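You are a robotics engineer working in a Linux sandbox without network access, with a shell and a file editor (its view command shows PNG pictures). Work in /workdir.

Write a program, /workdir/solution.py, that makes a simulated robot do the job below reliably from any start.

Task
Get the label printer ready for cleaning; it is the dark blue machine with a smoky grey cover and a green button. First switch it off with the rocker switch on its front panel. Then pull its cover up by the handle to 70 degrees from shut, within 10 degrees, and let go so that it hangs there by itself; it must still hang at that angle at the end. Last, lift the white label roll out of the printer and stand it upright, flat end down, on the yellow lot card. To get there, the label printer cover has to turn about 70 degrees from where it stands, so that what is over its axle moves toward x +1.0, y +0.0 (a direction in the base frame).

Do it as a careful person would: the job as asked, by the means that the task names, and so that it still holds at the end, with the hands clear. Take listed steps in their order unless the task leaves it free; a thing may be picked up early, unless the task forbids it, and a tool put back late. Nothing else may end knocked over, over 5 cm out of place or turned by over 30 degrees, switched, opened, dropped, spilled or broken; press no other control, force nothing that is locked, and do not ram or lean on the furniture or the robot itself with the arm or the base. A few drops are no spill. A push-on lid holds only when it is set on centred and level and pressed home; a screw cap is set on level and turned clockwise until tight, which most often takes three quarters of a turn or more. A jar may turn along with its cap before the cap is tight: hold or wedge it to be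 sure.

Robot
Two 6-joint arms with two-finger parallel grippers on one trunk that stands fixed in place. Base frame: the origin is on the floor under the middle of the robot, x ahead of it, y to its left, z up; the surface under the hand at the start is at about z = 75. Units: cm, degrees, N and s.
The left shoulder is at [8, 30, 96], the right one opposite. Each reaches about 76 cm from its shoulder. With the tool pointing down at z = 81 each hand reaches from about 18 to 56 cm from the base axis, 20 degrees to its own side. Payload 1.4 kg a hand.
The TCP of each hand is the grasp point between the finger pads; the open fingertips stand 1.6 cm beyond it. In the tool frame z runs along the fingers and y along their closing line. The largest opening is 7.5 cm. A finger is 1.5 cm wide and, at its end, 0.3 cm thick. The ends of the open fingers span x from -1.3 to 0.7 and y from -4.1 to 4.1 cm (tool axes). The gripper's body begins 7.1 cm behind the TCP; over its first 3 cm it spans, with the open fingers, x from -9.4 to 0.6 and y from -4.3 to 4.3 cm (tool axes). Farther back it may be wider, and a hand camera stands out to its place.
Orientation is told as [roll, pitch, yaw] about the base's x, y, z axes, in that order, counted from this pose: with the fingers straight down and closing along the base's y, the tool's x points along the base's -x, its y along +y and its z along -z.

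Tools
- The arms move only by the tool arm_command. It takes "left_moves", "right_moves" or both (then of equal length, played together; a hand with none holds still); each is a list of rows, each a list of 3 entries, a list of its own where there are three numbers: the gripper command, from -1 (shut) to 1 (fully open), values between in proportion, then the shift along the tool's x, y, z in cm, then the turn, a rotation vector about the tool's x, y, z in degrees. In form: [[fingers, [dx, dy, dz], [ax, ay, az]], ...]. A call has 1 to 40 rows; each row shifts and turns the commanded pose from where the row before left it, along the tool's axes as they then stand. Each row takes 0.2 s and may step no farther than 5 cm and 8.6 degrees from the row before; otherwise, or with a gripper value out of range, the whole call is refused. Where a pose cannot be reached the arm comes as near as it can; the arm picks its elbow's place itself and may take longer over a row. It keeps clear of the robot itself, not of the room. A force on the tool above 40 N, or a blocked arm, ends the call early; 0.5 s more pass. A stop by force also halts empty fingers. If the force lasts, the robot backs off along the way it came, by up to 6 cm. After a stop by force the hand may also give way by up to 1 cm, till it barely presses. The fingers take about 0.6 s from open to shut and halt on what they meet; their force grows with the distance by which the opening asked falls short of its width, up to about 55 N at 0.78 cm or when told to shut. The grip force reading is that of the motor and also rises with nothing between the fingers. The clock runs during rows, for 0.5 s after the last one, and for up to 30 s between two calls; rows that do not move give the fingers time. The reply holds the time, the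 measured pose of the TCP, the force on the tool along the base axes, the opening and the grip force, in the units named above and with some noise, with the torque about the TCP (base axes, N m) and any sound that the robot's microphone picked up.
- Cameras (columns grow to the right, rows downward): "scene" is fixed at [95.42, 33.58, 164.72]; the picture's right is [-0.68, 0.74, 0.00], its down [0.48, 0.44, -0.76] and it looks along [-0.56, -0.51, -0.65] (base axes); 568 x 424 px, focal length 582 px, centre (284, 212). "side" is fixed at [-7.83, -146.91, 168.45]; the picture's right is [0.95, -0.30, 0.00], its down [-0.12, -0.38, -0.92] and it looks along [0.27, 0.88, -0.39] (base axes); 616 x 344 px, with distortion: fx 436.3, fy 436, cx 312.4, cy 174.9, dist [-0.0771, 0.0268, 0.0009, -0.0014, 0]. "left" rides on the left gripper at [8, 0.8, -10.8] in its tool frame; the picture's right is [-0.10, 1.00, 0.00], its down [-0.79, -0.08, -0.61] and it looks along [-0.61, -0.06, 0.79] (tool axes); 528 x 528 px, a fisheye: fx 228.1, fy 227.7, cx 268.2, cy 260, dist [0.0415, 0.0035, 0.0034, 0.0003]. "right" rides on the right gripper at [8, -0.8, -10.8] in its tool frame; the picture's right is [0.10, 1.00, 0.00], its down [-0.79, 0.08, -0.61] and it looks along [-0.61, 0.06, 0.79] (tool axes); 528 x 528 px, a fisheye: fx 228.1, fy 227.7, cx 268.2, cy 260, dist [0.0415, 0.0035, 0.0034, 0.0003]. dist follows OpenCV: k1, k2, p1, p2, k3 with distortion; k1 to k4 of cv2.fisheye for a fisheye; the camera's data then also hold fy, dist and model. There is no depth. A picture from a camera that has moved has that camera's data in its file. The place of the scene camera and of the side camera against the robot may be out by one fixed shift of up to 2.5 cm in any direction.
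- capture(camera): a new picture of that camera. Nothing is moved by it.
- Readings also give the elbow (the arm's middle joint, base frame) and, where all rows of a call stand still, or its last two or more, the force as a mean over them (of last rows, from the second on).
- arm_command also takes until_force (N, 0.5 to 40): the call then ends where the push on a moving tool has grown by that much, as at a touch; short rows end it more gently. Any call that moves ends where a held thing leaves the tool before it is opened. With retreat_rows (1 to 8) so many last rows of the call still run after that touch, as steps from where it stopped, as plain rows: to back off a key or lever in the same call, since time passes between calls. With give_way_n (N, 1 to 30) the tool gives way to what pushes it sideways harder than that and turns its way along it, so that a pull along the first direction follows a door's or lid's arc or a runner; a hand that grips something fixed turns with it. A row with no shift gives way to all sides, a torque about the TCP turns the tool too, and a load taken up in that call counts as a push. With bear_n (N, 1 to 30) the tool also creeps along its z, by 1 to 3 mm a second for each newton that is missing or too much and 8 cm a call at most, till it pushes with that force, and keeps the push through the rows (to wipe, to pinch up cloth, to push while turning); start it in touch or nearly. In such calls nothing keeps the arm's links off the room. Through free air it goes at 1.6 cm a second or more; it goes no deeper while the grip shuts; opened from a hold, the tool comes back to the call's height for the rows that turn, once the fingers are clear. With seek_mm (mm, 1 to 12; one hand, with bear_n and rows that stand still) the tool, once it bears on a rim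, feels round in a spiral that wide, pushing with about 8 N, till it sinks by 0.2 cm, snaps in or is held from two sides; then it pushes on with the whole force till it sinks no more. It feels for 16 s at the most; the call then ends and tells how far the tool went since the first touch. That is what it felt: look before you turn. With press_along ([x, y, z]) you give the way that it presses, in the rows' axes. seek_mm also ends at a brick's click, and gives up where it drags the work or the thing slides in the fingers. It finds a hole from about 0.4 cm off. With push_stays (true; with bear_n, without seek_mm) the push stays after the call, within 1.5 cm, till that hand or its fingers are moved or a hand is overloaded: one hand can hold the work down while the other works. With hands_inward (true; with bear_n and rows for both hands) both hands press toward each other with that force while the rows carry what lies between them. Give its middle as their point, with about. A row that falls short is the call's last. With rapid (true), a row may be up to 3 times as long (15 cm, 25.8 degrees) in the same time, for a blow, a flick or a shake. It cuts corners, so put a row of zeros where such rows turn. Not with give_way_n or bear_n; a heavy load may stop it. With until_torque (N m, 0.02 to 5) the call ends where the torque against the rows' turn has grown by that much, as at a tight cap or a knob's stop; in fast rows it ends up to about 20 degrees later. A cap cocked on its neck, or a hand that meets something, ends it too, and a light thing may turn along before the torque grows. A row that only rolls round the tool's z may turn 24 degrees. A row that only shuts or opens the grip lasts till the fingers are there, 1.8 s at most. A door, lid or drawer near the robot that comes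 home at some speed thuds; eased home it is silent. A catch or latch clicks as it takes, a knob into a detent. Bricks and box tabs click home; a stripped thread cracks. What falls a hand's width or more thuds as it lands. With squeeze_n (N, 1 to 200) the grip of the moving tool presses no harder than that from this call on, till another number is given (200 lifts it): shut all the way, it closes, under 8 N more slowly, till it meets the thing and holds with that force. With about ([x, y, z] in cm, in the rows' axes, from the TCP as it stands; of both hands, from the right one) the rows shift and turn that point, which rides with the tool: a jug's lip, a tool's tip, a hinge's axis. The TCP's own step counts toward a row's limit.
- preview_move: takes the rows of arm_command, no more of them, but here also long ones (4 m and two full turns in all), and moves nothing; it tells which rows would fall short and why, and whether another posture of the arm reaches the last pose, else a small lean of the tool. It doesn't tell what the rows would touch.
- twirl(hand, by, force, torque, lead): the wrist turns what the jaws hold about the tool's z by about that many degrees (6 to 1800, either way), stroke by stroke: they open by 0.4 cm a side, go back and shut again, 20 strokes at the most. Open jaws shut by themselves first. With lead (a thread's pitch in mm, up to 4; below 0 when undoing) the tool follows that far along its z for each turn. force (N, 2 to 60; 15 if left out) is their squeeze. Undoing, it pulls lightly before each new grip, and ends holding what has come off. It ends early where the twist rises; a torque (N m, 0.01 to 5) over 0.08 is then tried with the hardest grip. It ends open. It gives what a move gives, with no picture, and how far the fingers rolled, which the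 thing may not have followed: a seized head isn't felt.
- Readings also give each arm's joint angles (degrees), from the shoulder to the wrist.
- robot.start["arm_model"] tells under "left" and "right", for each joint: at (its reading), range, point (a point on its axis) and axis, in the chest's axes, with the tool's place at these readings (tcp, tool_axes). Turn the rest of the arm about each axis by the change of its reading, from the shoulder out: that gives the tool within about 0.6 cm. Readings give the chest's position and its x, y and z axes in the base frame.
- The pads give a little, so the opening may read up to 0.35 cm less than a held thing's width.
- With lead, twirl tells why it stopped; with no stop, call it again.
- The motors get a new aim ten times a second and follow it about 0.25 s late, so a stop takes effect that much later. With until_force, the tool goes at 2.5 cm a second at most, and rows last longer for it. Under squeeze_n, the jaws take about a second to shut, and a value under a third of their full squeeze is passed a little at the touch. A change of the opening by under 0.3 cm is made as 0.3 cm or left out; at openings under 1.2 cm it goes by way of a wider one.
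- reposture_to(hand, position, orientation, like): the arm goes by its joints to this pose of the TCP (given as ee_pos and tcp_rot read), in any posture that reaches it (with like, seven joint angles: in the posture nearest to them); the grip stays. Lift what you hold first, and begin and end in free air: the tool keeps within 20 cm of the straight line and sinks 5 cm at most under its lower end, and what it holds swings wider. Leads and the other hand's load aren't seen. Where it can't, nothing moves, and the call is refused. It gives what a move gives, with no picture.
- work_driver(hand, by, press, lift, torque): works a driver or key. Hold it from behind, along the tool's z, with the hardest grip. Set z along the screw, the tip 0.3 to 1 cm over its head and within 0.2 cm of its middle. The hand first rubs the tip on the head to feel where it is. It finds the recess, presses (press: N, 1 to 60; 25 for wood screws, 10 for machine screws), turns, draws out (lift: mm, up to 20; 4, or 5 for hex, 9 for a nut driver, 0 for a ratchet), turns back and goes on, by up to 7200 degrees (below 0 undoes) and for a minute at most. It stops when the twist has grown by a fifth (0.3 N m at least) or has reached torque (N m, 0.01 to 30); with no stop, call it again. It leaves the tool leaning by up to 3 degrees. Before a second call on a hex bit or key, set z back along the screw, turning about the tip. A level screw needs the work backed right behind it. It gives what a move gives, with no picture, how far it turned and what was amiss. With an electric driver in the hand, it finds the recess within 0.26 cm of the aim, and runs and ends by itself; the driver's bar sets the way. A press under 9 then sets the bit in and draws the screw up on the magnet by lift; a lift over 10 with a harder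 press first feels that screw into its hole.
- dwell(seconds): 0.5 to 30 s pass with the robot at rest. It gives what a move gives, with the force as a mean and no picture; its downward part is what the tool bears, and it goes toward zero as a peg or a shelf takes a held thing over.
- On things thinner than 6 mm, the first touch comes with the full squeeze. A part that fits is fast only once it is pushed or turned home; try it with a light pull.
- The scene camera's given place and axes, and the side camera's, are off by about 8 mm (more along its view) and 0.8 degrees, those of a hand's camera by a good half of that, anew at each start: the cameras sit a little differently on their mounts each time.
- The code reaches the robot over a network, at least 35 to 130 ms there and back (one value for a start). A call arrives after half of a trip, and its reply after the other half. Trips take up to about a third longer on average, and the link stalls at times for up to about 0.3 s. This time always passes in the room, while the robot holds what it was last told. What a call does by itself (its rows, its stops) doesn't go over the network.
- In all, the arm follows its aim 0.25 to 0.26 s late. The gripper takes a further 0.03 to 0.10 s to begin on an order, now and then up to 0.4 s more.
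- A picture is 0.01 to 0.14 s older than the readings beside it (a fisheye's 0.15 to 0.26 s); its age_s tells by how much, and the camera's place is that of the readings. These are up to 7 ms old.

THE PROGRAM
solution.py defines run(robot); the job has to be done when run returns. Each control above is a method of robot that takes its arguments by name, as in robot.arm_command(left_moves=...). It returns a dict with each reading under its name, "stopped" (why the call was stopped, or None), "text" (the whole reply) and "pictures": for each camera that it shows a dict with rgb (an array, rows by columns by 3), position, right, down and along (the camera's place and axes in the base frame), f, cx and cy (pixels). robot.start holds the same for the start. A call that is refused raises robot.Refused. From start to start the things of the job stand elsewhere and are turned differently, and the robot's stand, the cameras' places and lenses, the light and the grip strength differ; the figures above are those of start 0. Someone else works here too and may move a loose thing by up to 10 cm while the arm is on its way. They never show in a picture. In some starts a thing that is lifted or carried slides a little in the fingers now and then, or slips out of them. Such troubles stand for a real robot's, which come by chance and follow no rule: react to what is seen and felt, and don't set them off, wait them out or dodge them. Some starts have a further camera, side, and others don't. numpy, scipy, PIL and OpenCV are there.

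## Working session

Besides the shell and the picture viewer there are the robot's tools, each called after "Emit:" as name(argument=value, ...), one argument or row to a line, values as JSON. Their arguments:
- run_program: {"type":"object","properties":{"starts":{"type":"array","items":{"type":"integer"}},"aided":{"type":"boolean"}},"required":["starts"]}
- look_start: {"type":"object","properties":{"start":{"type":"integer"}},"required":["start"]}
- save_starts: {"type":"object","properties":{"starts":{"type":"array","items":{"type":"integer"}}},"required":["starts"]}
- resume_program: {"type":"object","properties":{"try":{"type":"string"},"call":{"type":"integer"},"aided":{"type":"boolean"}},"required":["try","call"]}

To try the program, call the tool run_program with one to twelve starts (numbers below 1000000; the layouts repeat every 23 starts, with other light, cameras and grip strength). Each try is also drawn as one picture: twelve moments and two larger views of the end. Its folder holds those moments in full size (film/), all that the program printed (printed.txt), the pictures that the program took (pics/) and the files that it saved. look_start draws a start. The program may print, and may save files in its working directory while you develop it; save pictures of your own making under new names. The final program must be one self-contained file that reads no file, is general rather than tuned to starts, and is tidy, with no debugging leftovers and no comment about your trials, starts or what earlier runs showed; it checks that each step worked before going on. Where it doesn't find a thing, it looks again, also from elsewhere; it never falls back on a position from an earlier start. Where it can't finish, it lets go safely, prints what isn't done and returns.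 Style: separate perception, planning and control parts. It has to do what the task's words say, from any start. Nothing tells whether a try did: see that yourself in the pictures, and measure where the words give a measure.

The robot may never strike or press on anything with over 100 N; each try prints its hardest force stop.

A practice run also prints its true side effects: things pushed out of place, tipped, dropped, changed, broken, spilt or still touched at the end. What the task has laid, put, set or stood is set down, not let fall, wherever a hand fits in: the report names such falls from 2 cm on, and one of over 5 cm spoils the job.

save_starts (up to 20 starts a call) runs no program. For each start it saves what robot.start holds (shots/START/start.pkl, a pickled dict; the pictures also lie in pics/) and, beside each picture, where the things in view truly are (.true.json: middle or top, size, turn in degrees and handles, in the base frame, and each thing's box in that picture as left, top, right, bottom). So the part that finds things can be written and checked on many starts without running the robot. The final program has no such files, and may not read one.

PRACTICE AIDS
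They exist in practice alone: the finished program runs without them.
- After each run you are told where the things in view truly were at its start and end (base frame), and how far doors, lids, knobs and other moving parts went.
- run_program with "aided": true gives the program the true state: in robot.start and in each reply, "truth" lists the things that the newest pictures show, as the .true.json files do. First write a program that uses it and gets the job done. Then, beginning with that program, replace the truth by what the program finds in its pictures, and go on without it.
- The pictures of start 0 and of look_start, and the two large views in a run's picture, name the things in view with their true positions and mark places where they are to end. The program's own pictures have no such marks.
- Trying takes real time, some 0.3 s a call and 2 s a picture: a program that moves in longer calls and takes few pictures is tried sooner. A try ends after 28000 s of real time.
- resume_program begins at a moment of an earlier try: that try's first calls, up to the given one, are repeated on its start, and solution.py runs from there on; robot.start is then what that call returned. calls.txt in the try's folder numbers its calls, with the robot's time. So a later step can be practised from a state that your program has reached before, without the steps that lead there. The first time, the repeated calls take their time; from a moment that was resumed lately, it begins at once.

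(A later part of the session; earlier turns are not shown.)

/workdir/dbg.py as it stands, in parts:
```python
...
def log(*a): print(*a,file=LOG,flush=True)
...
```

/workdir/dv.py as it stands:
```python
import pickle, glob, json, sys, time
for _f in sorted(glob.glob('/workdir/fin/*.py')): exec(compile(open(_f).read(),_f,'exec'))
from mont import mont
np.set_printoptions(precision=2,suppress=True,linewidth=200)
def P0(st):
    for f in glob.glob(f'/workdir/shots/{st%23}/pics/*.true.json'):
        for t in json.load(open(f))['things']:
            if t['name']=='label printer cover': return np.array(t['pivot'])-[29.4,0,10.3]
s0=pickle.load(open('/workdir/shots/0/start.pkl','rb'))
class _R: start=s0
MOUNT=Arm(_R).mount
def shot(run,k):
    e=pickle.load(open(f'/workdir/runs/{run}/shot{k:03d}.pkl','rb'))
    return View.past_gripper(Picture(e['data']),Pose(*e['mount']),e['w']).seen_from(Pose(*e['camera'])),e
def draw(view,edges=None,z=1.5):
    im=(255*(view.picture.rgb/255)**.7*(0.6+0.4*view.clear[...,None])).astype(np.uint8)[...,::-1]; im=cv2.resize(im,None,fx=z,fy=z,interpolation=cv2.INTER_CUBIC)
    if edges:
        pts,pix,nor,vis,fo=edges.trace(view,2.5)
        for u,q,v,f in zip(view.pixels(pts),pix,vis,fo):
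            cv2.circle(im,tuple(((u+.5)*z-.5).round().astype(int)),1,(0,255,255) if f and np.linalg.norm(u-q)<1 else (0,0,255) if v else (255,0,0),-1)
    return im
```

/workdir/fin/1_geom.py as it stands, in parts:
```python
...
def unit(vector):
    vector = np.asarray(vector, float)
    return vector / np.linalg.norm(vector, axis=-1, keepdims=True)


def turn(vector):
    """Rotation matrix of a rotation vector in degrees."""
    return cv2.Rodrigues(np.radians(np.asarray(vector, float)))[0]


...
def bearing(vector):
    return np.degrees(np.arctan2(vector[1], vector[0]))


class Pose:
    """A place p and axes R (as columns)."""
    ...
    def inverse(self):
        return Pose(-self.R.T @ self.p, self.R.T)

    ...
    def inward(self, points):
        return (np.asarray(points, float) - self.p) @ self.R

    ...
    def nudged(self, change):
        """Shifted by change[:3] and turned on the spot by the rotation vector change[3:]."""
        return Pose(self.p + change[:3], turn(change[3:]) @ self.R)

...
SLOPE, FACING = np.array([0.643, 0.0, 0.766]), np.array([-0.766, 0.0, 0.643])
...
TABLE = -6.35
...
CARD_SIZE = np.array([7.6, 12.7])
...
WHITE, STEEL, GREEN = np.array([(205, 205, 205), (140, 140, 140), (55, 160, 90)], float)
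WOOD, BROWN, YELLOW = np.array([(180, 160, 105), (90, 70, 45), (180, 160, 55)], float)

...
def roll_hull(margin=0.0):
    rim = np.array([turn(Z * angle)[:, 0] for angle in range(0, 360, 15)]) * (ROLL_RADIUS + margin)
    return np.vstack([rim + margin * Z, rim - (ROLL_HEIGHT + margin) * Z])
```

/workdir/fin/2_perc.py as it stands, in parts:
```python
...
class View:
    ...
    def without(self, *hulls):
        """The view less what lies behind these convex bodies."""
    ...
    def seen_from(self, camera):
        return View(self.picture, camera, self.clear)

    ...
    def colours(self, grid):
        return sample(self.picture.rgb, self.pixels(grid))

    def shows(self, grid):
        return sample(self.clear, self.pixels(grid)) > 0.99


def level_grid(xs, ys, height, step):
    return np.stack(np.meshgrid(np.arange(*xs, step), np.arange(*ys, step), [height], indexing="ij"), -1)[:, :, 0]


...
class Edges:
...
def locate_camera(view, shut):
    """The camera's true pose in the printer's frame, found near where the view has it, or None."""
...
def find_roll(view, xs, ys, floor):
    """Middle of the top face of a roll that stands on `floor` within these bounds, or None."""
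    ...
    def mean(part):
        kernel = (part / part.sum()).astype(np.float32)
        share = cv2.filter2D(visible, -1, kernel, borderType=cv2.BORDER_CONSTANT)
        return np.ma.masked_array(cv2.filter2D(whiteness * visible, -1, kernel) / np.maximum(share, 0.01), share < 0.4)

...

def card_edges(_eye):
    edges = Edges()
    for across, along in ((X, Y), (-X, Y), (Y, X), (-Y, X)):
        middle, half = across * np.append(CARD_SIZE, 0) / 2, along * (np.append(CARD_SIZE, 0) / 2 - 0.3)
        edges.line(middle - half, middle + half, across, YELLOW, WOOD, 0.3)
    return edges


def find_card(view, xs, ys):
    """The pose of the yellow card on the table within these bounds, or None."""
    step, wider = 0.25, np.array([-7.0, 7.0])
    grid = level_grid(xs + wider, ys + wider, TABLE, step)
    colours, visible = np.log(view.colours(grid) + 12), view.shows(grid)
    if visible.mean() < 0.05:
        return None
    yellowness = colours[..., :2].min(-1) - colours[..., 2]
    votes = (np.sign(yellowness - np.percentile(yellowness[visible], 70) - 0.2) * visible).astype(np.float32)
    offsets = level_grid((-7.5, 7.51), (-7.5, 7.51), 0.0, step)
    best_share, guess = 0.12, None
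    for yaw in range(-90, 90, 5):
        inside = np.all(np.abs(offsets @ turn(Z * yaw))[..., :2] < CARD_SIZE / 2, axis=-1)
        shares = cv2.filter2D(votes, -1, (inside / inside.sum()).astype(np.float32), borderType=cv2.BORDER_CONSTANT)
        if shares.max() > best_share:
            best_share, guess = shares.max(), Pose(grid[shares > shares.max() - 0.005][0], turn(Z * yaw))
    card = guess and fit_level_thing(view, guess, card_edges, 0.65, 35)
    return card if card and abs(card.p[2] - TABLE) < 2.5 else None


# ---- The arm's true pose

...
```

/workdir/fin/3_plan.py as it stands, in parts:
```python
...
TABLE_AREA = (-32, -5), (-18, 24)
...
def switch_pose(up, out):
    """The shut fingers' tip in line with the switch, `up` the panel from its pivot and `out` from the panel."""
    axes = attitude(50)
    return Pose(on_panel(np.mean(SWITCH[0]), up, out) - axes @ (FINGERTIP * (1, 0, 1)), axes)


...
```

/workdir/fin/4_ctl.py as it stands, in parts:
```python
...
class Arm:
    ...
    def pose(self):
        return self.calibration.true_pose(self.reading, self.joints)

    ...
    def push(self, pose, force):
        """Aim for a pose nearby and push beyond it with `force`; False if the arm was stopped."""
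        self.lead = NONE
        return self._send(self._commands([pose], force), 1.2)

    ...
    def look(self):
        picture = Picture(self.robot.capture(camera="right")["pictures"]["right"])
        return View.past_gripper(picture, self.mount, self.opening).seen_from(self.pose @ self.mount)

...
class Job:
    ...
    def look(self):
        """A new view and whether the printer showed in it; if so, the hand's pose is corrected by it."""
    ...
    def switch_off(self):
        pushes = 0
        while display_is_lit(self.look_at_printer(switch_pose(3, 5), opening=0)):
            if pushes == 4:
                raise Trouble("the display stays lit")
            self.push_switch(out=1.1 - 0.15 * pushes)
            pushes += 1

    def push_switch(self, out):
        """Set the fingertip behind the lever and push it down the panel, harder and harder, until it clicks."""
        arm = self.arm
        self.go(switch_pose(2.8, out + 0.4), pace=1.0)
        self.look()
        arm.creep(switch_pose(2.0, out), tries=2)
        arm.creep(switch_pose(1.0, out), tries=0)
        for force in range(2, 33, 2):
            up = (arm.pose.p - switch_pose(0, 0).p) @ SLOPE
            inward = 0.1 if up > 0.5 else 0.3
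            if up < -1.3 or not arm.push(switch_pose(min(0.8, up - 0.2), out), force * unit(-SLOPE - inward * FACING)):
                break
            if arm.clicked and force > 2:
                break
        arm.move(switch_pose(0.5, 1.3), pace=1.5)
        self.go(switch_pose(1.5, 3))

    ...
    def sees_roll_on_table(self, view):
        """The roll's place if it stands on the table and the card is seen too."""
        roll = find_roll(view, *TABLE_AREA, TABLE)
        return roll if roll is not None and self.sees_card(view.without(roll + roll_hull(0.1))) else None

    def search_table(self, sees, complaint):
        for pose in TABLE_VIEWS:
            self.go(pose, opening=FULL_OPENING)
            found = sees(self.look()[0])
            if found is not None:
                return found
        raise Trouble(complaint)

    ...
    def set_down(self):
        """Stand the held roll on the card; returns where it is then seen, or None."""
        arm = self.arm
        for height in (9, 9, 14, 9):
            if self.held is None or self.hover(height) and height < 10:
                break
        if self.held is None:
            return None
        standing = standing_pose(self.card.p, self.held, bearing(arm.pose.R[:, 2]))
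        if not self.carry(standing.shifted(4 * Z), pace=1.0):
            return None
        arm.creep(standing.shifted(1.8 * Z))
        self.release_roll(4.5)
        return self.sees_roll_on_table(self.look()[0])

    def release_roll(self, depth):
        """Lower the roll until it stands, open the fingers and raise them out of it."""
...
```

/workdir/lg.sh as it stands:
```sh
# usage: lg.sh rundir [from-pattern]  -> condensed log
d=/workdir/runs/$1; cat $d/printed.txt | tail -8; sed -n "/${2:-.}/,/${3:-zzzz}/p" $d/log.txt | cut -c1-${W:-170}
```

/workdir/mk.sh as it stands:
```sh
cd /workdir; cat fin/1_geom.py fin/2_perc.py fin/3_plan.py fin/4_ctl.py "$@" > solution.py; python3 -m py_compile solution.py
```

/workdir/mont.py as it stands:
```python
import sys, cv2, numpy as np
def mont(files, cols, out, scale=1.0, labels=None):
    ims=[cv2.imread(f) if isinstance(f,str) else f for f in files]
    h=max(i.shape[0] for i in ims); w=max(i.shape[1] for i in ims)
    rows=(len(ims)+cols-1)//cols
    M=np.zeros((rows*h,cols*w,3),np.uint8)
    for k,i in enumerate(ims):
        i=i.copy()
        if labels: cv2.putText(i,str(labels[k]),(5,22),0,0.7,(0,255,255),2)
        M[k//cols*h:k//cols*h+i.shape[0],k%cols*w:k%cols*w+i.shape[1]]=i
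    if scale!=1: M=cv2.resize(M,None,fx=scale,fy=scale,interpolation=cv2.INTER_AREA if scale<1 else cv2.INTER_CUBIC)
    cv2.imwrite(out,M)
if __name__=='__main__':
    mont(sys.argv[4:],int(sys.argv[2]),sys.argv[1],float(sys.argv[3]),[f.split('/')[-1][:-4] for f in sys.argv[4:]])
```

```bash
cd /workdir; cat > c7.py <<'E'
from dv import *
ims=[]
for k in (8,9):
    v,e=shot('016_start0',k); v=v.seen_from(locate_camera(v,False))
    G=Pose([-19.8,3,-6.35],turn(Z*5)); w=v.seen_from(G.inverse()@v.camera)
    for across, along in ((X, Y), (-X, Y), (Y, X), (-Y, X)):
        half=np.append(CARD_SIZE,0)/2
        ds=np.arange(-1.0,1.01,0.2)
        g=np.array([[across*half+across*d+along*t for d in ds] for t in np.linspace(-2,2,9)])
        print(k,across); print(w.colours(g).mean(0).T.round())
    g=level_grid((-7,7),(-9,9),0,0.04); ims.append(w.colours(g).astype(np.uint8)[...,::-1].copy())
mont(ims,2,'v/a.png')
E
python3 c7.py
```

```text
8 [1. 0. 0.]
[[157. 176. 191. 189. 176. 166. 164. 163. 162. 162. 163.]
 [143. 161. 174. 172. 161. 151. 149. 149. 148. 148. 149.]
 [ 63.  72.  80.  85.  89.  94.  98. 100.  99.  98.  99.]]
8 [-1. -0. -0.]
[[156. 152. 149. 145. 138. 127. 126. 110.  97.  96.  97.]
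 [141. 137. 133. 130. 123. 113. 113.  98.  86.  86.  87.]
 [ 58.  56.  54.  54.  51.  46.  54.  52.  52.  56.  57.]]
8 [0. 1. 0.]
[[170. 170. 170. 171. 169. 170. 169. 159. 153. 152. 152.]
 [154. 155. 155. 156. 154. 154. 154. 145. 139. 138. 138.]
 [ 67.  67.  67.  68.  67.  70.  79.  83.  88.  91.  92.]]
8 [-0. -1. -0.]
[[194. 191. 187. 191. 183. 166. 161. 162. 162. 162. 163.]
 [177. 174. 170. 175. 168. 152. 148. 149. 150. 149. 150.]
 [ 78.  76.  75.  84.  91.  94.  99. 102. 103. 103. 103.]]
9 [1. 0. 0.]
[[157. 172. 193. 195. 183. 169. 164. 164. 163. 163. 164.]
 [144. 157. 176. 178. 167. 154. 150. 150. 149. 149. 150.]
 [ 65.  70.  81.  85.  89.  93.  99. 100. 100. 100. 100.]]
9 [-1. -0. -0.]
[[156. 151. 146. 142. 130. 128. 118. 100.  97.  98.  99.]
 [141. 136. 132. 127. 116. 114. 105.  88.  86.  88.  88.]
 [ 58.  55.  53.  53.  47.  51.  54.  51.  55.  57.  58.]]
9 [0. 1. 0.]
[[162. 162. 162. 162. 160. 162. 161. 150. 145. 145. 146.]
 [147. 147. 147. 147. 145. 147. 147. 136. 131. 132. 132.]
 [ 63.  63.  63.  63.  62.  67.  75.  79.  84.  87.  88.]]
9 [-0. -1. -0.]
[[201. 195. 195. 196. 181. 167. 165. 164. 164. 164. 165.]
 [184. 178. 178. 179. 166. 153. 151. 151. 151. 151. 151.]
 [ 82.  78.  81.  90.  94.  99. 103. 105. 105. 105. 105.]]
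```

View /workdir/v/a.png

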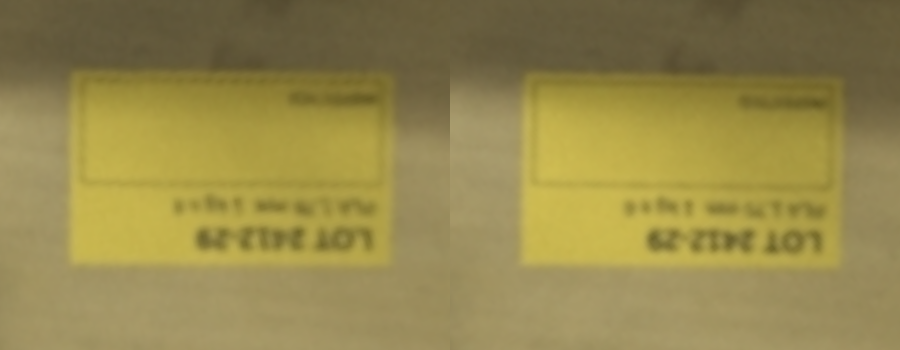

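```bash
cd /workdir; python3 - <<'E'
s=open('fin/2_perc.py').read()
a=s.index('def card_edges(_eye):'); b=s.index("# ---- The arm's true pose")
new='''def yellowness(view, grid):
    """From 0 on the bare table to 1 on the card, at a grid of places that mostly lie on the table."""
    colours = np.log(view.colours(grid) + 12)
    layer = colours[..., :2].min(-1) - colours[..., 2]
    return layer - np.percentile(layer[view.shows(grid)], 70)


def find_card(view, xs, ys):
    """The pose of the yellow card on the table within these bounds, or None."""
    step, wider = 0.25, np.array([-7.0, 7.0])
    grid = level_grid(xs + wider, ys + wider, TABLE, step)
    colours, visible = np.log(view.colours(grid) + 12), view.shows(grid)
    if visible.mean() < 0.05:
        return None
    yellowness = colours[..., :2].min(-1) - colours[..., 2]
    votes = (np.sign(yellowness - np.percentile(yellowness[visible], 70) - 0.2) * visible).astype(np.float32)
    offsets = level_grid((-7.5, 7.51), (-7.5, 7.51), 0.0, step)
    best_share, guess = 0.12, None
    for yaw in range(-90, 90, 5):
        inside = np.all(np.abs(offsets @ turn(Z * yaw))[..., :2] < CARD_SIZE / 2, axis=-1)
        shares = cv2.filter2D(votes, -1, (inside / inside.sum()).astype(np.float32), borderType=cv2.BORDER_CONSTANT)
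        if shares.max() > best_share:
            best_share, guess = shares.max(), Pose(grid[shares > shares.max() - 0.005][0], turn(Z * yaw))
    if guess is None:
        return None
    near = visible & np.all(np.abs(guess.inward(grid))[..., :2] < CARD_SIZE / 2 + 2, axis=-1)
    return fit_card(guess, view.camera.p, grid[near], yellowness[near])


def fit_card(guess, eye, places, yellowness):
    """The card's pose that best explains the yellowness seen toward these places on the table, or None."""
    def pose_for(change):
        return guess.nudged(np.insert(change, 3, (0, 0)))

    def cover_for(change):
        spots = pose_for(change).inward(eye + (places - eye) * (1 + change[2] / (TABLE - eye[2])))
        return np.clip(0.5 + np.min(CARD_SIZE / 2 - np.abs(spots[:, :2]), axis=-1) / 0.8, 0, 1)

    inside = cover_for(np.zeros(4)) > 0.5
    low, high = np.median(yellowness[~inside]), np.median(yellowness[inside])
    seen = np.clip((yellowness - low) / (high - low), 0, 1)
    change = least_squares(lambda c: np.append(cover_for(c) - seen, c[2]), np.zeros(4), max_nfev=20).x
    agreement = np.mean(np.abs(cover_for(change) - seen) < 0.5)
    return pose_for(change) if agreement > 0.92 and abs(change[2]) < 2.5 else None


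'''
new=new[new.index('def find_card'):]
s=s[:a]+new+s[b:]
open('fin/2_perc.py','w').write(s)
s=open('fin/1_geom.py').read()
s=s.replace("WOOD, BROWN, YELLOW = np.array([(180, 160, 105), (90, 70, 45), (180, 160, 55)], float)","WOOD, BROWN = np.array([(180, 160, 105), (90, 70, 45)], float)")
open('fin/1_geom.py','w').write(s)
E
cat > c8.py <<'E'
from dv import *
for run,ks in (('016_start0',(8,9,10)),('014_start9',(8,9,10,17,18,19,20,21))):
  for k in ks:
    try: v,e=shot(run,k)
    except Exception as x: print(k,x); continue
    c=locate_camera(v,False)
    for w in (v,)+((v.seen_from(c),) if c else ()):
        t=time.time(); r=find_card(w,*TABLE_AREA); print(run,k,w is v,r and (r.p,round(bearing(r.R[:,0]),1)),round(time.time()-t,2))
E
python3 c8.py
```

```text
016_start0 8 True (array([-20.23,   3.64,  -6.69]), np.float64(4.5)) 0.07
016_start0 8 False (array([-20.12,   3.18,  -6.05]), np.float64(4.5)) 0.07
016_start0 9 True (array([-20.13,   3.16,  -5.87]), np.float64(5.0)) 0.07
016_start0 9 False (array([-20.02,   3.27,  -6.32]), np.float64(4.1)) 0.07
016_start0 10 True (array([-20.41,   3.12,  -6.89]), np.float64(3.8)) 0.07
016_start0 10 False (array([-20.09,   3.07,  -6.08]), np.float64(4.9)) 0.07
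014_start9 8 True (array([-19.16,   3.97,  -6.59]), np.float64(4.9)) 0.06
014_start9 8 False (array([-19.94,   3.28,  -6.59]), np.float64(4.9)) 0.07
014_start9 9 True (array([-19.04,   4.89,  -7.03]), np.float64(5.5)) 0.07
014_start9 9 False (array([-19.83,   3.13,  -6.68]), np.float64(5.2)) 0.07
014_start9 10 True None 0.06
014_start9 10 False None 0.08
014_start9 17 True None 0.06
014_start9 18 True None 0.06
014_start9 19 True None 0.06
014_start9 20 True None 0.06
014_start9 20 False None 0.06
21 [Errno 2] No such file or directory: '/workdir/runs/014_start9/shot021.pkl'
```

```bash
cd /workdir; cat > c9.py <<'E'
from dv import *
ims=[]
for k in (10,20):
    v,e=shot('014_start9',k); ims.append(draw(v,None,1))
mont(ims,2,'v/a.png')
E
python3 c9.py
```

```text
(no output)
```

View /workdir/v/a.png

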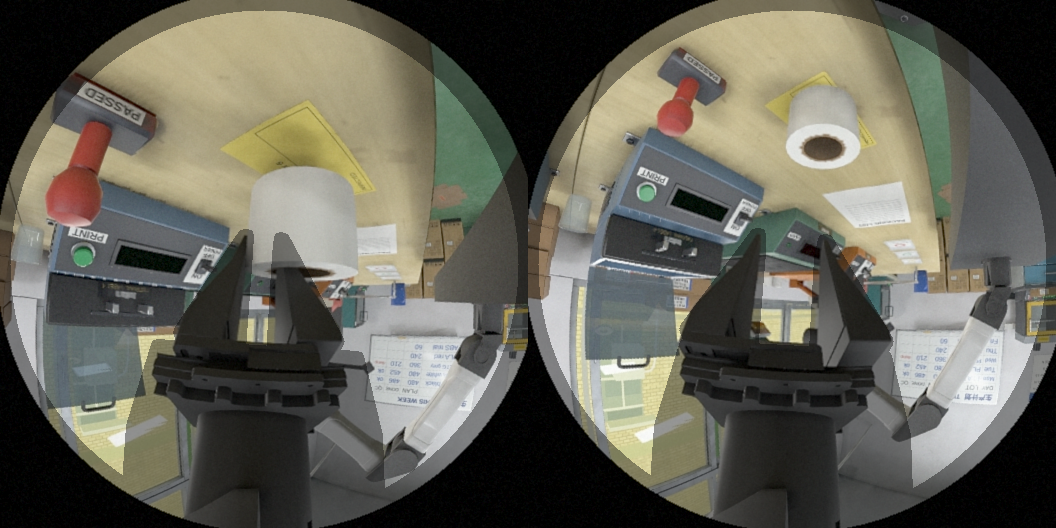

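```bash
cd /workdir; cat > c9.py <<'E'
from dv import *
ims=[]
v,e=shot('014_start9',20); c=locate_camera(v,False)
for w in (v,v.seen_from(c)):
    r=find_roll(w,*TABLE_AREA,TABLE); print(r); w2=w.without(r+roll_hull(.1)); k=find_card(w2,*TABLE_AREA); print(k and (k.p,bearing(k.R[:,0])))
print([(t['name'],t.get('centre')) for t in e['truth']],P0(9))
v,e=shot('014_start9',10); c=locate_camera(v,False)
rt=[np.array(t['centre'])-P0(9)+2.75*Z for t in e['truth'] if 'roll' in t['name']][0]
w=v.seen_from(c).without(rt+roll_hull(.3)); k=find_card(w,*TABLE_AREA); print(k and (k.p,bearing(k.R[:,0])))
k=find_card(w.seen_from(v.camera),*TABLE_AREA); print(k and (k.p,bearing(k.R[:,0])), c.p-v.camera.p)
E
python3 c9.py
```

```text
[-20.13   2.74  -1.44]
None
[-20.81   1.04  -0.98]
None
[('label printer power switch', [47.3, -1.2, 81.8]), ('label printer cover', [75.7, -10.0, 101.8]), ('started label roll', [28.2, -9.2, 77.8]), ('lot card', [28.9, -7.1, 75.0]), ('date coder heat switch', [47.3, 34.0, 81.8]), ('pre-inked stamp', [35.0, -21.0, 78.9]), ('packing list', [32.0, 20.0, 75.0]), ('label printer print button', [49.0, -17.8, 82.9]), ('sample pouch', [32.0, 52.0, 75.2]), ('check weigher power switch', [49.2, -37.2, 82.8]), ('pouch sealer time dial', [47.9, 62.0, 82.2]), ('date coder arm', [70.0, 24.0, 105.8]), ('pouch sealer power switch', [48.2, 69.5, 82.8]), ('sample pouch', [32.0, 68.0, 75.2])] [ 48.8 -10.   81.4]
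(array([-19.77,   3.02,  -6.56]), np.float64(5.349250195776564))
(array([-19.11,   5.01,  -6.97]), np.float64(5.590055830175739)) [-0.38 -2.09  0.44]
```

```bash
cd /workdir; cat > c9.py <<'E'
from dv import *
v,e=shot('014_start9',20); c=locate_camera(v,False)
_f=fit_card
def fit_card(g,eye,pl,y):
    print('guess',g.p,bearing(g.R[:,0]),len(pl)); return _f(g,eye,pl,y)
import dv; dv.fit_card=fit_card
ims=[]
for w in (v,v.seen_from(c)):
    r=find_roll(w,*TABLE_AREA,TABLE); print(r); w2=w.without(r+roll_hull(.1)); k=find_card(w2,*TABLE_AREA); print(k and (k.p,bearing(k.R[:,0])))
    g=level_grid((-32,-8),(-9,15),TABLE,.05); ims.append((w2.colours(g)*(0.6+.4*w2.shows(g)[...,None])).astype(np.uint8)[...,::-1].copy())
mont(ims,2,'v/a.png')
E
python3 c9.py
```

```text
[-20.13   2.74  -1.44]
None
[-20.81   1.04  -0.98]
None
```

View /workdir/v/a.png

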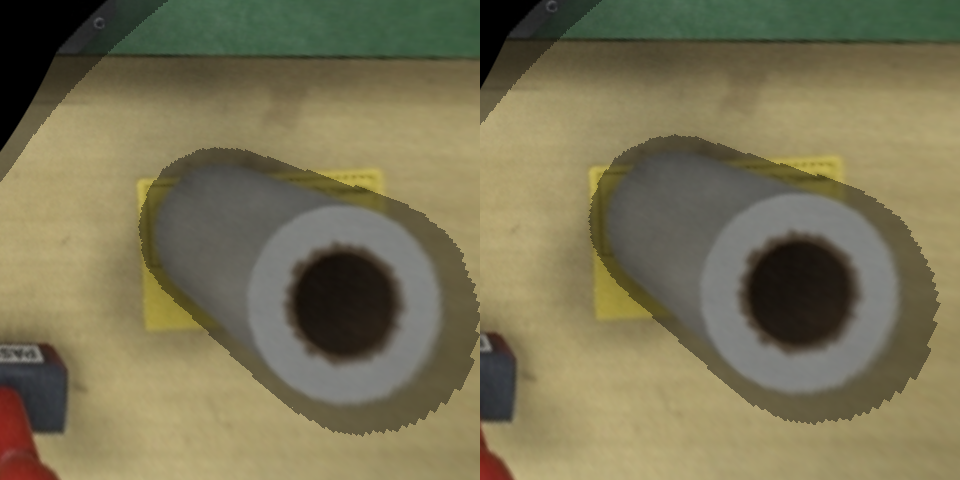

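```bash
cd /workdir; W=200 bash lg.sh 016_start0 "== switch_off" "== raise_cover"; ls runs; ls src; grep -n "def push_switch" -A45 src/*ctl*.py | head -90
```

```text
Stopped: the lot card was not found
Not done: standing the roll on the lot card; making sure that the cover still hangs at its angle
== switch_off
t 10.4 at [-2.45  8.8   7.72] dip 50 h 1 lag [ 0.  -0.   0.6] F [0 0 2] w 0.0  
  shot 2 switch 50.0  cover -0.0 card [-19.8   3.   -6.4] 0
     locate [-0.09 -0.17 -0.3 ] [-0.7 -0.5 -0.2]
     display_is_lit -> True
== push_switch
t 12.2 at [-0.23  8.56  4.88] dip 50 h -0 lag [-0.3 -0.2  0.1] F [-4 -1  0] w 0.0  
  shot 3 switch 50.0  cover -0.0 card [-19.8   3.   -6.4] 0
     locate [-0.1  -0.01 -0.13] [ 0.  -0.4  0.3]
t 13.3 at [-0.23  8.73  4.3 ] dip 50 h -0 lag [-0.4 -0.2  0.1] F [-3 -2  0] w 0.0  
t 14.3 at [-0.02  8.89  3.9 ] dip 50 h -0 lag [-0.3 -0.1  0.1] F [-7 -4  0] w 0.0  
t 15.3 at [0.09 9.11 3.91] dip 50 h 0 lag [0.1 0.  0.5] F [1 0 2] w 0.0  
t 16.5 at [-0.5   8.79  3.05] dip 50 h 0 lag [ 0.2 -0.1  0.3] F [0 1 1] w 0.0  
t 17.7 at [-0.62  8.8   2.98] dip 50 h 0 lag [1.5 0.4 1.1] F [ 1 -2  0] w 0.0  
t 18.9 at [-0.72  8.82  2.92] dip 50 h -0 lag [2.7 0.9 2.1] F [ 3 -1  4] w 0.0  
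t 20.1 at [-0.88  8.76  2.84] dip 50 h -0 lag [3.9 1.3 3. ] F [ 4 -1  4] w 0.0  
t 21.3 at [-1.45  8.69  2.53] dip 51 h -0 lag [4.8 1.7 3.7] F [5 2 7] w 0.0  
t 22.5 at [-1.48  8.62  2.4 ] dip 50 h -0 lag [5.8 2.2 4.7] F [ 4  0 11] w 0.0  
t 23.6 at [-1.52  8.62  2.37] dip 50 h -0 lag [7.1 2.8 5.4] F [ 6  1 13] w 0.0  
t 24.8 at [-1.54  8.58  2.32] dip 50 h -1 lag [8.4 3.3 6. ] F [ 4  0 14] w 0.0  
t 26.0 at [-1.72  8.4   2.13] dip 50 h -1 lag [9.5 3.7 6.4] F [ 5  0 16] w 0.0  
t 27.2 at [-1.82  8.34  2.06] dip 50 h -1 lag [10.8  4.3  7. ] F [ 6 -2 18] w 0.0  
t 28.4 at [-1.89  8.33  1.95] dip 50 h -1 lag [12.1  4.9  7.4] F [ 6 -4 19] w 0.0  
t 29.6 at [-2.2   8.27  1.66] dip 51 h -1 lag [13.1  5.5  7.5] F [ 8  0 21] w 0.0  ['heard: click']
t 32.8 at [-1.4   8.69  2.9 ] dip 50 h 0 lag [-0.2 -0.1  0.1] F [-2 -2  0] w 0.0  
t 33.8 at [-2.09  8.38  3.69] dip 51 h -1 lag [-0.2 -0.4 -1. ] F [ 1  0 -2] w 0.0  
t 34.8 at [-2.48  8.7   6.39] dip 51 h -0 lag [-0.  -0.1 -0.7] F [ 1 -1 -2] w 0.0  
  shot 4 switch -0.0  cover -0.0 card [-19.8   3.   -6.4] 0
     locate [ 0.11 -0.02  0.05] [-0.1  0.4 -0.3]
     display_is_lit -> False
== raise_cover
003_start1
004_start0
004_start10
004_start2
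004_start4
005_start1
006_start1
007_start1
008_start1
009_start0
009_start19
009_start21
009_start9
010_start9
011_start4
011_start9
012_start9
013_start9
014_start9
015_start9
016_start0
a_geom.py
b1_roll.py
b1b_more.py
b2_cal.py
b_perc.py
d_ctl.py
```

```bash
cd /workdir; grep -n "switch" src/d_ctl.py | head; grep -n "def .*switch" -A40 src/d_ctl.py | head -70; for r in 009_start0 009_start19 009_start21 009_start9; do echo $r; head -40 runs/$r/log.txt | cut -c1-190 | grep -n -i -B8 -A1 click | head -14; done
```

```text
009_start0
19-   F 6 tip [8.74 0.91 1.27]
20-   truth [('power switch', 47.9), ('rinter cover', -0.0), ('print button', -0.0), ('e label core', [86.0, -15.0, 77.7])]
21-t 15.6 here [-1.07  8.69  3.09] dp [5.02 1.94 4.09] dR [  5.2 -11.8  -1.9] F [5.2, 0.5, 9.4] w 0.0 42.3 q [ 37  25   0 112  11 110  35]  
22-   F 8 tip [8.69 0.75 1.35]
23-   truth [('power switch', 46.9), ('rinter cover', -0.0), ('print button', -0.0), ('e label core', [86.0, -15.0, 77.7])]
24-t 16.7 here [-1.69  8.64  2.68] dp [5.86 2.49 4.56] dR [  6.3 -13.6  -1.9] F [5.4, -0.2, 9.4] w 0.0 41.9 q [ 37  25   0 112  12 110  35]  
25-   F 10 tip [8.63 0.01 1.58]
26-   truth [('power switch', 29.6), ('rinter cover', -0.0), ('print button', -0.0), ('e label core', [86.0, -15.0, 77.7])]
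27:t 17.9 here [-2.24  8.58  2.26] dp [7.15 3.1  5.32] dR [  7.3 -16.3  -2.2] F [4.2, 0.1, 12.7] w 0.0 42.6 q [ 37  25   0 113  11 110  35]  ['heard: click']
28-   F 12 tip [ 8.56 -0.67  1.73]
009_start19
16-   F 4 tip [8.66 0.98 1.38]
17-   truth [('power switch', 49.1), ('rinter cover', -0.0), ('print button', -0.0), ('e label core', [91.0, -10.0, 77.7])]
18-t 15.6 here [-1.03  8.67  3.23] dp [3.63 1.19 3.74] dR [ 4.1 -8.8 -1.4] F [4.7, 1.1, 7.7] w 0.0 38.3 q [ 38  39   0  88  21 112  32]  
19-   F 6 tip [8.67 0.89 1.41]
20-   truth [('power switch', 48.4), ('rinter cover', -0.0), ('print button', -0.0), ('e label core', [91.0, -10.0, 77.7])]
21-t 16.8 here [-1.15  8.66  3.13] dp [4.89 1.69 4.69] dR [  5.3 -11.6  -2. ] F [4.4, 0.5, 8.6] w 0.0 38.1 q [ 38  39   0  88  21 112  32]  
22-   F 8 tip [8.65 0.73 1.44]
23-   truth [('power switch', 47.4), ('rinter cover', -0.0), ('print button', -0.0), ('e label core', [91.0, -10.0, 77.7])]
24:t 18.0 here [-2.36  8.58  2.26] dp [5.12 2.17 4.85] dR [  6.  -12.3  -1.7] F [0.2, -2.8, 9.6] w 0.0 38.4 q [ 39  40   0  89  23 111  32]  ['heard: click']
25-   F 10 tip [ 8.55 -0.77  1.85]
009_start21
16-   F 4 tip [8.83 0.98 1.14]
17-   truth [('power switch', 48.6), ('rinter cover', -0.0), ('print button', -0.0), ('e label core', [91.0, -10.0, 77.7])]
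18-t 15.2 here [-0.97  8.84  2.97] dp [3.7  1.4  3.57] dR [ 4.5 -8.8 -1.7] F [0.0, -1.3, 5.9] w 0.0 44.6 q [ 39  38   0  90  19 113  35]  
19-   F 6 tip [8.84 0.73 1.19]
20-   truth [('power switch', 46.8), ('rinter cover', -0.0), ('print button', -0.0), ('e label core', [91.0, -10.0, 77.7])]
21-t 16.2 here [-1.63  8.83  2.62] dp [4.53 1.93 4.42] dR [  5.3 -10.7  -1.8] F [5.2, 1.1, 8.0] w 0.0 44.9 q [ 39  38   0  91  20 113  35]  
22-   F 8 tip [8.82 0.01 1.49]
23-   truth [('power switch', 30.9), ('rinter cover', -0.0), ('print button', -0.0), ('e label core', [91.0, -10.0, 77.7])]
24:t 17.4 here [-2.16  8.79  2.09] dp [5.82 2.51 5.32] dR [  6.6 -13.7  -2.1] F [3.5, 0.0, 9.3] w 0.0 44.9 q [ 40  38   0  92  19 113  36]  ['heard: click']
25-   F 10 tip [ 8.77 -0.73  1.56]
009_start9
19-   F 6 tip [8.86 0.9  1.13]
20-   truth [('power switch', 48.0), ('rinter cover', -0.0), ('print button', -0.0), ('e label core', [91.0, -10.0, 77.7])]
21-t 15.4 here [-1.45  8.81  2.74] dp [4.34 1.69 4.22] dR [  5.3 -10.5  -1.7] F [6.1, 1.8, 7.2] w 0.0 38.9 q [ 40  41   0  86  23 115  27]  
22-   F 8 tip [8.82 0.22 1.43]
23-   truth [('power switch', 33.6), ('rinter cover', -0.0), ('print button', -0.0), ('e label core', [91.0, -10.0, 77.7])]
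24-t 16.6 here [-1.59  8.75  2.6 ] dp [5.93 2.19 5.46] dR [  6.7 -13.6  -2.3] F [6.1, -0.2, 10.2] w 0.0 39.5 q [ 40  40   0  88  22 115  27]  
25-   F 10 tip [8.76 0.03 1.44]
26-   truth [('power switch', 33.2), ('rinter cover', -0.0), ('print button', -0.0), ('e label core', [91.0, -10.0, 77.7])]
27:t 17.6 here [-2.08  8.72  2.19] dp [6.86 2.72 6.  ] dR [  7.8 -15.8  -2.5] F [7.4, 1.6, 12.0] w 0.0 39.5 q [ 40  40   0  88  23 115  27]  ['heard: click']
28-   F 12 tip [ 8.73 -0.62  1.57]
```

```bash
cd /workdir; python3 - <<'E'
s=open('fin/4_ctl.py').read()
s=s.replace("self.push_switch(out=1.1 - 0.15 * pushes)","self.push_switch(out=1.3 - 0.15 * pushes)")
old=s[s.index("        for force in range(2, 33, 2):"):s.index("            if arm.clicked and force > 2:")]
new='''        for force in range(2, 33, 2):
            up, rise = (arm.pose.p - switch_pose(0, out).p) @ np.column_stack([SLOPE, FACING])
            way = unit(-SLOPE - np.clip(0.1 + 0.8 * (rise - 0.3), 0.08, 0.35) * FACING)
            if up < -1.3 or not arm.push(switch_pose(min(0.8, up - 0.2), out), force * way):
                break
'''
s=s.replace(old,new)
s=s.replace("""        self.release_roll(4.5)
        return self.sees_roll_on_table(self.look()[0])
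""","""        self.release_roll(4.5)
        return self.search_table(self.sees_roll_on_table, "the roll is not seen standing on the table")
""")
open('fin/4_ctl.py','w').write(s)
E
bash mk.sh dbg.py
```

```text
(no output)
```

Emit:
run_program(
  starts=[0,1,16,21],
  aided=true,
)

```text
start 0: the program ran to its end; ended at 175 s after 141 calls; force stops 0; side effects: none; picture: runs/017_start0/film.png
truly, at the start (base frame, cm): label printer power switch middle [43.2, -6.2, 82.8], turned to 50.0 degrees (shut 0.0, open 50.0); label printer cover middle [62.9, -15.0, 92.8], turned to -0.0 degrees (shut 0.0, open 100.0); lot card middle [24.0, -12.0, 75.0], turned -85.0 degrees; date coder heat switch middle [42.3, 29.0, 81.8], turned to -0.0 degrees (shut 0.0, open 50.0); check weigher power switch middle [44.2, -42.2, 82.8], turned to 50.0 degrees (shut 0.0, open 50.0); pre-inked stamp middle [30.0, -26.0, 78.9], turned -90.0 degrees; packing list middle [27.0, 15.0, 75.0], its own corners [[18.9, 5.0, 75.0], [33.6, 4.0, 75.0], [35.1, 25.0, 75.0], [20.4, 26.0, 75.0]], 100% lying open; sample pouch middle [27.0, 47.0, 75.2]; pouch sealer time dial middle [42.9, 57.0, 82.2], turned to 0.0 degrees (shut 0.0, open 120.0); check weigher pan middle [60.5, -53.0, 86.8], slid to -0.0 (shut -0.3, open 1.1); date coder arm middle [65.0, 19.0, 105.8], turned to -0.0 degrees (shut 0.0, open 34.0); check weigher tare button middle [45.0, -63.0, 82.9], slid to -0.0 (shut 0.0, open 0.5); pouch sealer power switch middle [43.2, 64.5, 82.8], turned to 50.0 degrees (shut 0.0, open 50.0); sample pouch middle [27.0, 63.0, 75.2]; pouch sealer arm middle [62.4, 60.0, 96.4], turned to -0.0 degrees (shut 0.0, open 32.0); weighing cup middle [82.0, -31.5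, 79.0], turned -90.0 degrees
truly, at the end (base frame, cm): label printer power switch middle [42.3, -6.2, 81.8], turned to -0.0 degrees (shut 0.0, open 50.0); label printer cover middle [70.5, -15.0, 101.7], turned to 68.8 degrees (shut 0.0, open 100.0); started label roll middle [23.8, -10.7, 77.8], turned 164.0 degrees; lot card middle [24.0, -12.0, 75.0], turned -85.0 degrees; date coder heat switch middle [42.3, 29.0, 81.8], turned to -0.0 degrees (shut 0.0, open 50.0); packing list middle [27.0, 15.0, 75.0], its own corners [[18.9, 5.0, 75.0], [33.6, 4.0, 75.0], [35.1, 25.0, 75.0], [20.4, 26.0, 75.0]], 100% lying open; sample pouch middle [27.0, 47.0, 75.2]; label printer print button middle [44.0, -22.8, 82.9], slid to -0.0 (shut 0.0, open 0.5); pouch sealer time dial middle [42.9, 57.0, 82.2], turned to 0.0 degrees (shut 0.0, open 120.0); pre-inked stamp middle [30.0, -26.0, 78.9], turned -90.0 degrees; date coder arm middle [65.0, 19.0, 105.8], turned to -0.0 degrees (shut 0.0, open 34.0); pouch sealer power switch middle [43.2, 64.5, 82.8], turned to 50.0 degrees (shut 0.0, open 50.0); check weigher power switch middle [44.2, -42.2, 82.8], turned to 50.0 degrees (shut 0.0, open 50.0); sample pouch middle [27.0, 63.0, 75.2]; pouch sealer arm middle [62.4, 60.0, 96.4], turned to -0.0 degrees (shut 0.0, open 32.0)
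truly, parts that move: label printer power switch turns from 0 (shut) to 50 (open) degrees: 50 at the start, -0 to 50 on the way, -0 at the end; label printer cover turns from 0 (shut) to 100 (open) degrees: -0 at the start, -0 to 68.8 on the way, 68.8 at the end; date coder heat switch turns from 0 (shut) to 50 (open) degrees: -0 at the start, -0 to -0 on the way, -0 at the end; check weigher power switch turns from 0 (shut) to 50 (open) degrees: 50 at the start, 50 to 50 on the way, 50 at the end; pouch sealer time dial turns from 0 (shut) to 120 (open) degrees: 0 at the start, 0 to 0 on the way, 0 at the end; check weigher pan slides from -3 (shut) to 11 (open) mm: -0 at the start, -0 to -0 on the way, -0 at the end; date coder arm turns from 0 (shut) to 34 (open) degrees: -0 at the start, -0 to -0 on the way, -0 at the end; check weigher tare button slides from 0 (shut) to 5 (open) mm: -0 at the start, -0 to -0 on the way, -0 at the end
The printer is off, its cover hangs at 69 degrees and the roll stands on the lot card.

start 1: the program ran to its end; ended at 128 s after 105 calls; force stops 0; side effects: none; picture: runs/017_start1/film.png
truly, at the start (base frame, cm): label printer power switch middle [48.2, -1.2, 82.8], turned to 50.0 degrees (shut 0.0, open 50.0); label printer cover middle [67.9, -10.0, 92.8], turned to -0.0 degrees (shut 0.0, open 100.0); lot card middle [29.0, -7.0, 75.0], turned -85.0 degrees; date coder heat switch middle [47.3, 34.0, 81.8], turned to -0.0 degrees (shut 0.0, open 50.0); check weigher power switch middle [49.2, -37.2, 82.8], turned to 50.0 degrees (shut 0.0, open 50.0); pre-inked stamp middle [35.0, -21.0, 78.9], turned -90.0 degrees; label printer print button middle [49.0, -17.8, 82.9], slid to -0.0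 (shut 0.0, open 0.5); packing list middle [32.0, 20.0, 75.0], its own corners [[23.9, 10.0, 75.0], [38.6, 9.0, 75.0], [40.1, 30.0, 75.0], [25.4, 31.0, 75.0]], 100% lying open; sample pouch middle [32.0, 52.0, 75.2]; check weigher tare button middle [50.0, -58.0, 82.9], slid to -0.0 (shut 0.0, open 0.5); check weigher pan middle [65.5, -48.0, 86.8], slid to -0.0 (shut -0.3, open 1.1); pouch sealer time dial middle [47.9, 62.0, 82.2], turned to 0.0 degrees (shut 0.0, open 120.0); date coder arm middle [70.0, 24.0, 105.8], turned to -0.0 degrees (shut 0.0, open 34.0); pouch sealer power switch middle [48.2, 69.5, 82.8], turned to 50.0 degrees (shut 0.0, open 50.0); sample pouch middle [32.0, 68.0, 75.2]; code scanner power switch middle [49.2, -72.0, 82.8], turned to 50.0 degrees (shut 0.0, open 50.0)
truly, at the end (base frame, cm): label printer power switch middle [47.3, -1.2, 81.8], turned to -0.0 degrees (shut 0.0, open 50.0); label printer cover middle [75.5, -10.0, 101.7], turned to 69.0 degrees (shut 0.0, open 100.0); started label roll middle [29.9, -6.3, 77.8], turned -166.0 degrees; lot card middle [29.0, -7.1, 75.0], turned -85.0 degrees; date coder heat switch middle [47.3, 34.0, 81.8], turned to -0.0 degrees (shut 0.0, open 50.0); packing list middle [32.0, 20.0, 75.0], its own corners [[23.9, 10.0, 75.0], [38.6, 9.0, 75.0], [40.1, 30.0, 75.0], [25.4, 31.0, 75.0]], 100% lying open; label printer print button middle [49.0, -17.8, 82.9], slid to -0.0 (shut 0.0, open 0.5); sample pouch middle [32.0, 52.0, 75.2]; pre-inked stamp middle [35.0, -21.0, 78.9], turned -90.0 degrees; pouch sealer time dial middle [47.9, 62.0, 82.2], turned to 0.0 degrees (shut 0.0, open 120.0); date coder arm middle [70.0, 24.0, 105.8], turned to -0.0 degrees (shut 0.0, open 34.0);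 check weigher power switch middle [49.2, -37.2, 82.8], turned to 50.0 degrees (shut 0.0, open 50.0); pouch sealer power switch middle [48.2, 69.5, 82.8], turned to 50.0 degrees (shut 0.0, open 50.0); sample pouch middle [32.0, 68.0, 75.2]
truly, parts that move: label printer power switch turns from 0 (shut) to 50 (open) degrees: 50 at the start, -0 to 50 on the way, -0 at the end; label printer cover turns from 0 (shut) to 100 (open) degrees: -0 at the start, -0 to 69.3 on the way, 69 at the end; date coder heat switch turns from 0 (shut) to 50 (open) degrees: -0 at the start, -0 to -0 on the way, -0 at the end; check weigher power switch turns from 0 (shut) to 50 (open) degrees: 50 at the start, 50 to 50 on the way, 50 at the end; label printer print button slides from 0 (shut) to 5 (open) mm: -0 at the start, -0 to -0 on the way, -0 at the end; check weigher tare button slides from 0 (shut) to 5 (open) mm: -0 at the start, -0 to -0 on the way, -0 at the end; check weigher pan slides from -3 (shut) to 11 (open) mm: -0 at the start, -0 to -0 on the way, -0 at the end; pouch sealer time dial turns from 0 (shut) to 120 (open) degrees: 0 at the start, 0 to 0 on the way, 0 at the end
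The printer is off, its cover hangs at 70 degrees and the roll stands on the lot card.

start 16: the program ran to its end; ended at 190 s after 142 calls; force stops 0; side effects: none; picture: runs/017_start16/film.png
truly, at the start (base frame, cm): label printer power switch middle [48.2, -1.2, 82.8], turned to 50.0 degrees (shut 0.0, open 50.0); label printer cover middle [67.9, -10.0, 92.8], turned to -0.0 degrees (shut 0.0, open 100.0); lot card middle [29.0, -7.0, 75.0], turned -85.0 degrees; date coder heat switch middle [47.3, 34.0, 81.8], turned to -0.0 degrees (shut 0.0, open 50.0); check weigher power switch middle [49.2, -37.2, 82.8], turned to 50.0 degrees (shut 0.0, open 50.0); pre-inked stamp middle [35.0, -21.0, 78.9], turned -90.0 degrees; label printer print button middle [49.0, -17.8, 82.9], slid to -0.0 (shut 0.0, open 0.5); packing list middle [32.0, 20.0, 75.0], its own corners [[23.9, 10.0, 75.0], [38.6, 9.0, 75.0], [40.1, 30.0, 75.0], [25.4, 31.0, 75.0]], 100% lying open; sample pouch middle [32.0, 52.0, 75.2]; check weigher tare button middle [50.0, -58.0, 82.9], slid to -0.0 (shut 0.0, open 0.5); check weigher pan middle [65.5, -48.0, 86.8], slid to -0.0 (shut -0.3, open 1.1); pouch sealer time dial middle [47.9, 62.0, 82.2], turned to 0.0 degrees (shut 0.0, open 120.0); date coder arm middle [70.0, 24.0, 105.8], turned to -0.0 degrees (shut 0.0, open 34.0); pouch sealer power switch middle [48.2, 69.5, 82.8], turned to 50.0 degrees (shut 0.0, open 50.0); sample pouch middle [32.0, 68.0, 75.2]; code scanner power switch middle [49.2, -72.0, 82.8], turned to 50.0 degrees (shut 0.0, open 50.0)
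truly, at the end (base frame, cm): label printer power switch middle [47.3, -1.2, 81.8], turned to -0.0 degrees (shut 0.0, open 50.0); label printer cover middle [75.3, -10.0, 101.7], turned to 67.8 degrees (shut 0.0, open 100.0); started label roll middle [29.4, -6.7, 77.8], turned -103.0 degrees; lot card middle [29.0, -7.0, 75.0], turned -85.0 degrees; date coder heat switch middle [47.3, 34.0, 81.8], turned to -0.0 degrees (shut 0.0, open 50.0); packing list middle [32.0, 20.0, 75.0], its own corners [[23.9, 10.0, 75.0], [38.6, 9.0, 75.0], [40.1, 30.0, 75.0], [25.4, 31.0, 75.0]], 100% lying open; label printer print button middle [49.0, -17.8, 82.9], slid to -0.0 (shut 0.0, open 0.5); sample pouch middle [32.0, 52.0, 75.2]; pre-inked stamp middle [35.0, -21.0, 78.9], turned -90.0 degrees; pouch sealer time dial middle [47.9, 62.0, 82.2], turned to 0.0 degrees (shut 0.0, open 120.0); date coder arm middle [70.0, 24.0, 105.8], turned to -0.0 degrees (shut 0.0, open 34.0); check weigher power switch middle [49.2, -37.2, 82.8], turned to 50.0 degrees (shut 0.0, open 50.0); pouch sealer power switch middle [48.2, 69.5, 82.8], turned to 50.0 degrees (shut 0.0, open 50.0); sample pouch middle [32.0, 68.0, 75.2]
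truly, parts that move: label printer power switch turns from 0 (shut) to 50 (open) degrees: 50 at the start, -0 to 50 on the way, -0 at the end; label printer cover turns from 0 (shut) to 100 (open) degrees: -0 at the start, -0 to 68.2 on the way, 67.8 at the end; date coder heat switch turns from 0 (shut) to 50 (open) degrees: -0 at the start, -0 to -0 on the way, -0 at the end; check weigher power switch turns from 0 (shut) to 50 (open) degrees: 50 at the start, 50 to 50 on the way, 50 at the end; label printer print button slides from 0 (shut) to 5 (open) mm: -0 at the start, -0 to -0 on the way, -0 at the end; check weigher tare button slides from 0 (shut) to 5 (open) mm: -0 at the start, -0 to -0 on the way, -0 at the end; check weigher pan slides from -3 (shut) to 11 (open) mm: -0 at the start, -0 to -0 on the way, -0 at the end; pouch sealer time dial turns from 0 (shut) to 120 (open) degrees: 0 at the start, 0 to 0 on the way, 0 at the end
The printer is off, its cover hangs at 69 degrees and the roll stands on the lot card.

start 21: the program ran to its end; ended at 170 s after 132 calls; force stops 0; side effects: none; picture: runs/017_start21/film.png
truly, at the start (base frame, cm): label printer power switch middle [48.2, -1.2, 82.8], turned to 50.0 degrees (shut 0.0, open 50.0); label printer cover middle [67.9, -10.0, 92.8], turned to -0.0 degrees (shut 0.0, open 100.0); lot card middle [29.0, -7.0, 75.0], turned -85.0 degrees; date coder heat switch middle [47.3, 34.0, 81.8], turned to -0.0 degrees (shut 0.0, open 50.0); check weigher power switch middle [49.2, -37.2, 82.8], turned to 50.0 degrees (shut 0.0, open 50.0); pre-inked stamp middle [35.0, -21.0, 78.9], turned -90.0 degrees; label printer print button middle [49.0, -17.8, 82.9], slid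 to -0.0 (shut 0.0, open 0.5); packing list middle [32.0, 20.0, 75.0], its own corners [[23.9, 10.0, 75.0], [38.6, 9.0, 75.0], [40.1, 30.0, 75.0], [25.4, 31.0, 75.0]], 100% lying open; sample pouch middle [32.0, 52.0, 75.2]; check weigher tare button middle [50.0, -58.0, 82.9], slid to -0.0 (shut 0.0, open 0.5); check weigher pan middle [65.5, -48.0, 86.8], slid to -0.0 (shut -0.3, open 1.1); pouch sealer time dial middle [47.9, 62.0, 82.2], turned to 0.0 degrees (shut 0.0, open 120.0); date coder arm middle [70.0, 24.0, 105.8], turned to -0.0 degrees (shut 0.0, open 34.0); pouch sealer power switch middle [48.2, 69.5, 82.8], turned to 50.0 degrees (shut 0.0, open 50.0); sample pouch middle [32.0, 68.0, 75.2]; code scanner power switch middle [49.2, -72.0, 82.8], turned to 50.0 degrees (shut 0.0, open 50.0)
truly, at the end (base frame, cm): label printer power switch middle [47.3, -1.2, 81.8], turned to -0.0 degrees (shut 0.0, open 50.0); label printer cover middle [75.5, -10.0, 101.7], turned to 68.8 degrees (shut 0.0, open 100.0); started label roll middle [29.5, -6.4, 77.8], turned -156.0 degrees; lot card middle [29.0, -7.0, 75.0], turned -85.0 degrees; date coder heat switch middle [47.3, 34.0, 81.8], turned to -0.0 degrees (shut 0.0, open 50.0); packing list middle [32.0, 20.0, 75.0], its own corners [[23.9, 10.0, 75.0], [38.6, 9.0, 75.0], [40.1, 30.0, 75.0], [25.4, 31.0, 75.0]], 100% lying open; label printer print button middle [49.0, -17.8, 82.9], slid to -0.0 (shut 0.0, open 0.5); sample pouch middle [32.0, 52.0, 75.2]; pre-inked stamp middle [35.0, -21.0, 78.9], turned -90.0 degrees; pouch sealer time dial middle [47.9, 62.0, 82.2], turned to 0.0 degrees (shut 0.0, open 120.0); date coder arm middle [70.0, 24.0, 105.8], turned to -0.0 degrees (shut 0.0, open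 34.0); check weigher power switch middle [49.2, -37.2, 82.8], turned to 50.0 degrees (shut 0.0, open 50.0); pouch sealer power switch middle [48.2, 69.5, 82.8], turned to 50.0 degrees (shut 0.0, open 50.0); sample pouch middle [32.0, 68.0, 75.2]; pouch sealer arm middle [67.4, 65.0, 96.4], turned to -0.0 degrees (shut 0.0, open 32.0)
truly, parts that move: label printer power switch turns from 0 (shut) to 50 (open) degrees: 50 at the start, -0 to 50 on the way, -0 at the end; label printer cover turns from 0 (shut) to 100 (open) degrees: -0 at the start, -0 to 69.1 on the way, 68.8 at the end; date coder heat switch turns from 0 (shut) to 50 (open) degrees: -0 at the start, -0 to -0 on the way, -0 at the end; check weigher power switch turns from 0 (shut) to 50 (open) degrees: 50 at the start, 50 to 50 on the way, 50 at the end; label printer print button slides from 0 (shut) to 5 (open) mm: -0 at the start, -0 to -0 on the way, -0 at the end; check weigher tare button slides from 0 (shut) to 5 (open) mm: -0 at the start, -0 to -0 on the way, -0 at the end; check weigher pan slides from -3 (shut) to 11 (open) mm: -0 at the start, -0 to -0 on the way, -0 at the end; pouch sealer time dial turns from 0 (shut) to 120 (open) degrees: 0 at the start, 0 to 0 on the way, 0 at the end
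The printer is off, its cover hangs at 70 degrees and the roll stands on the lot card.
```

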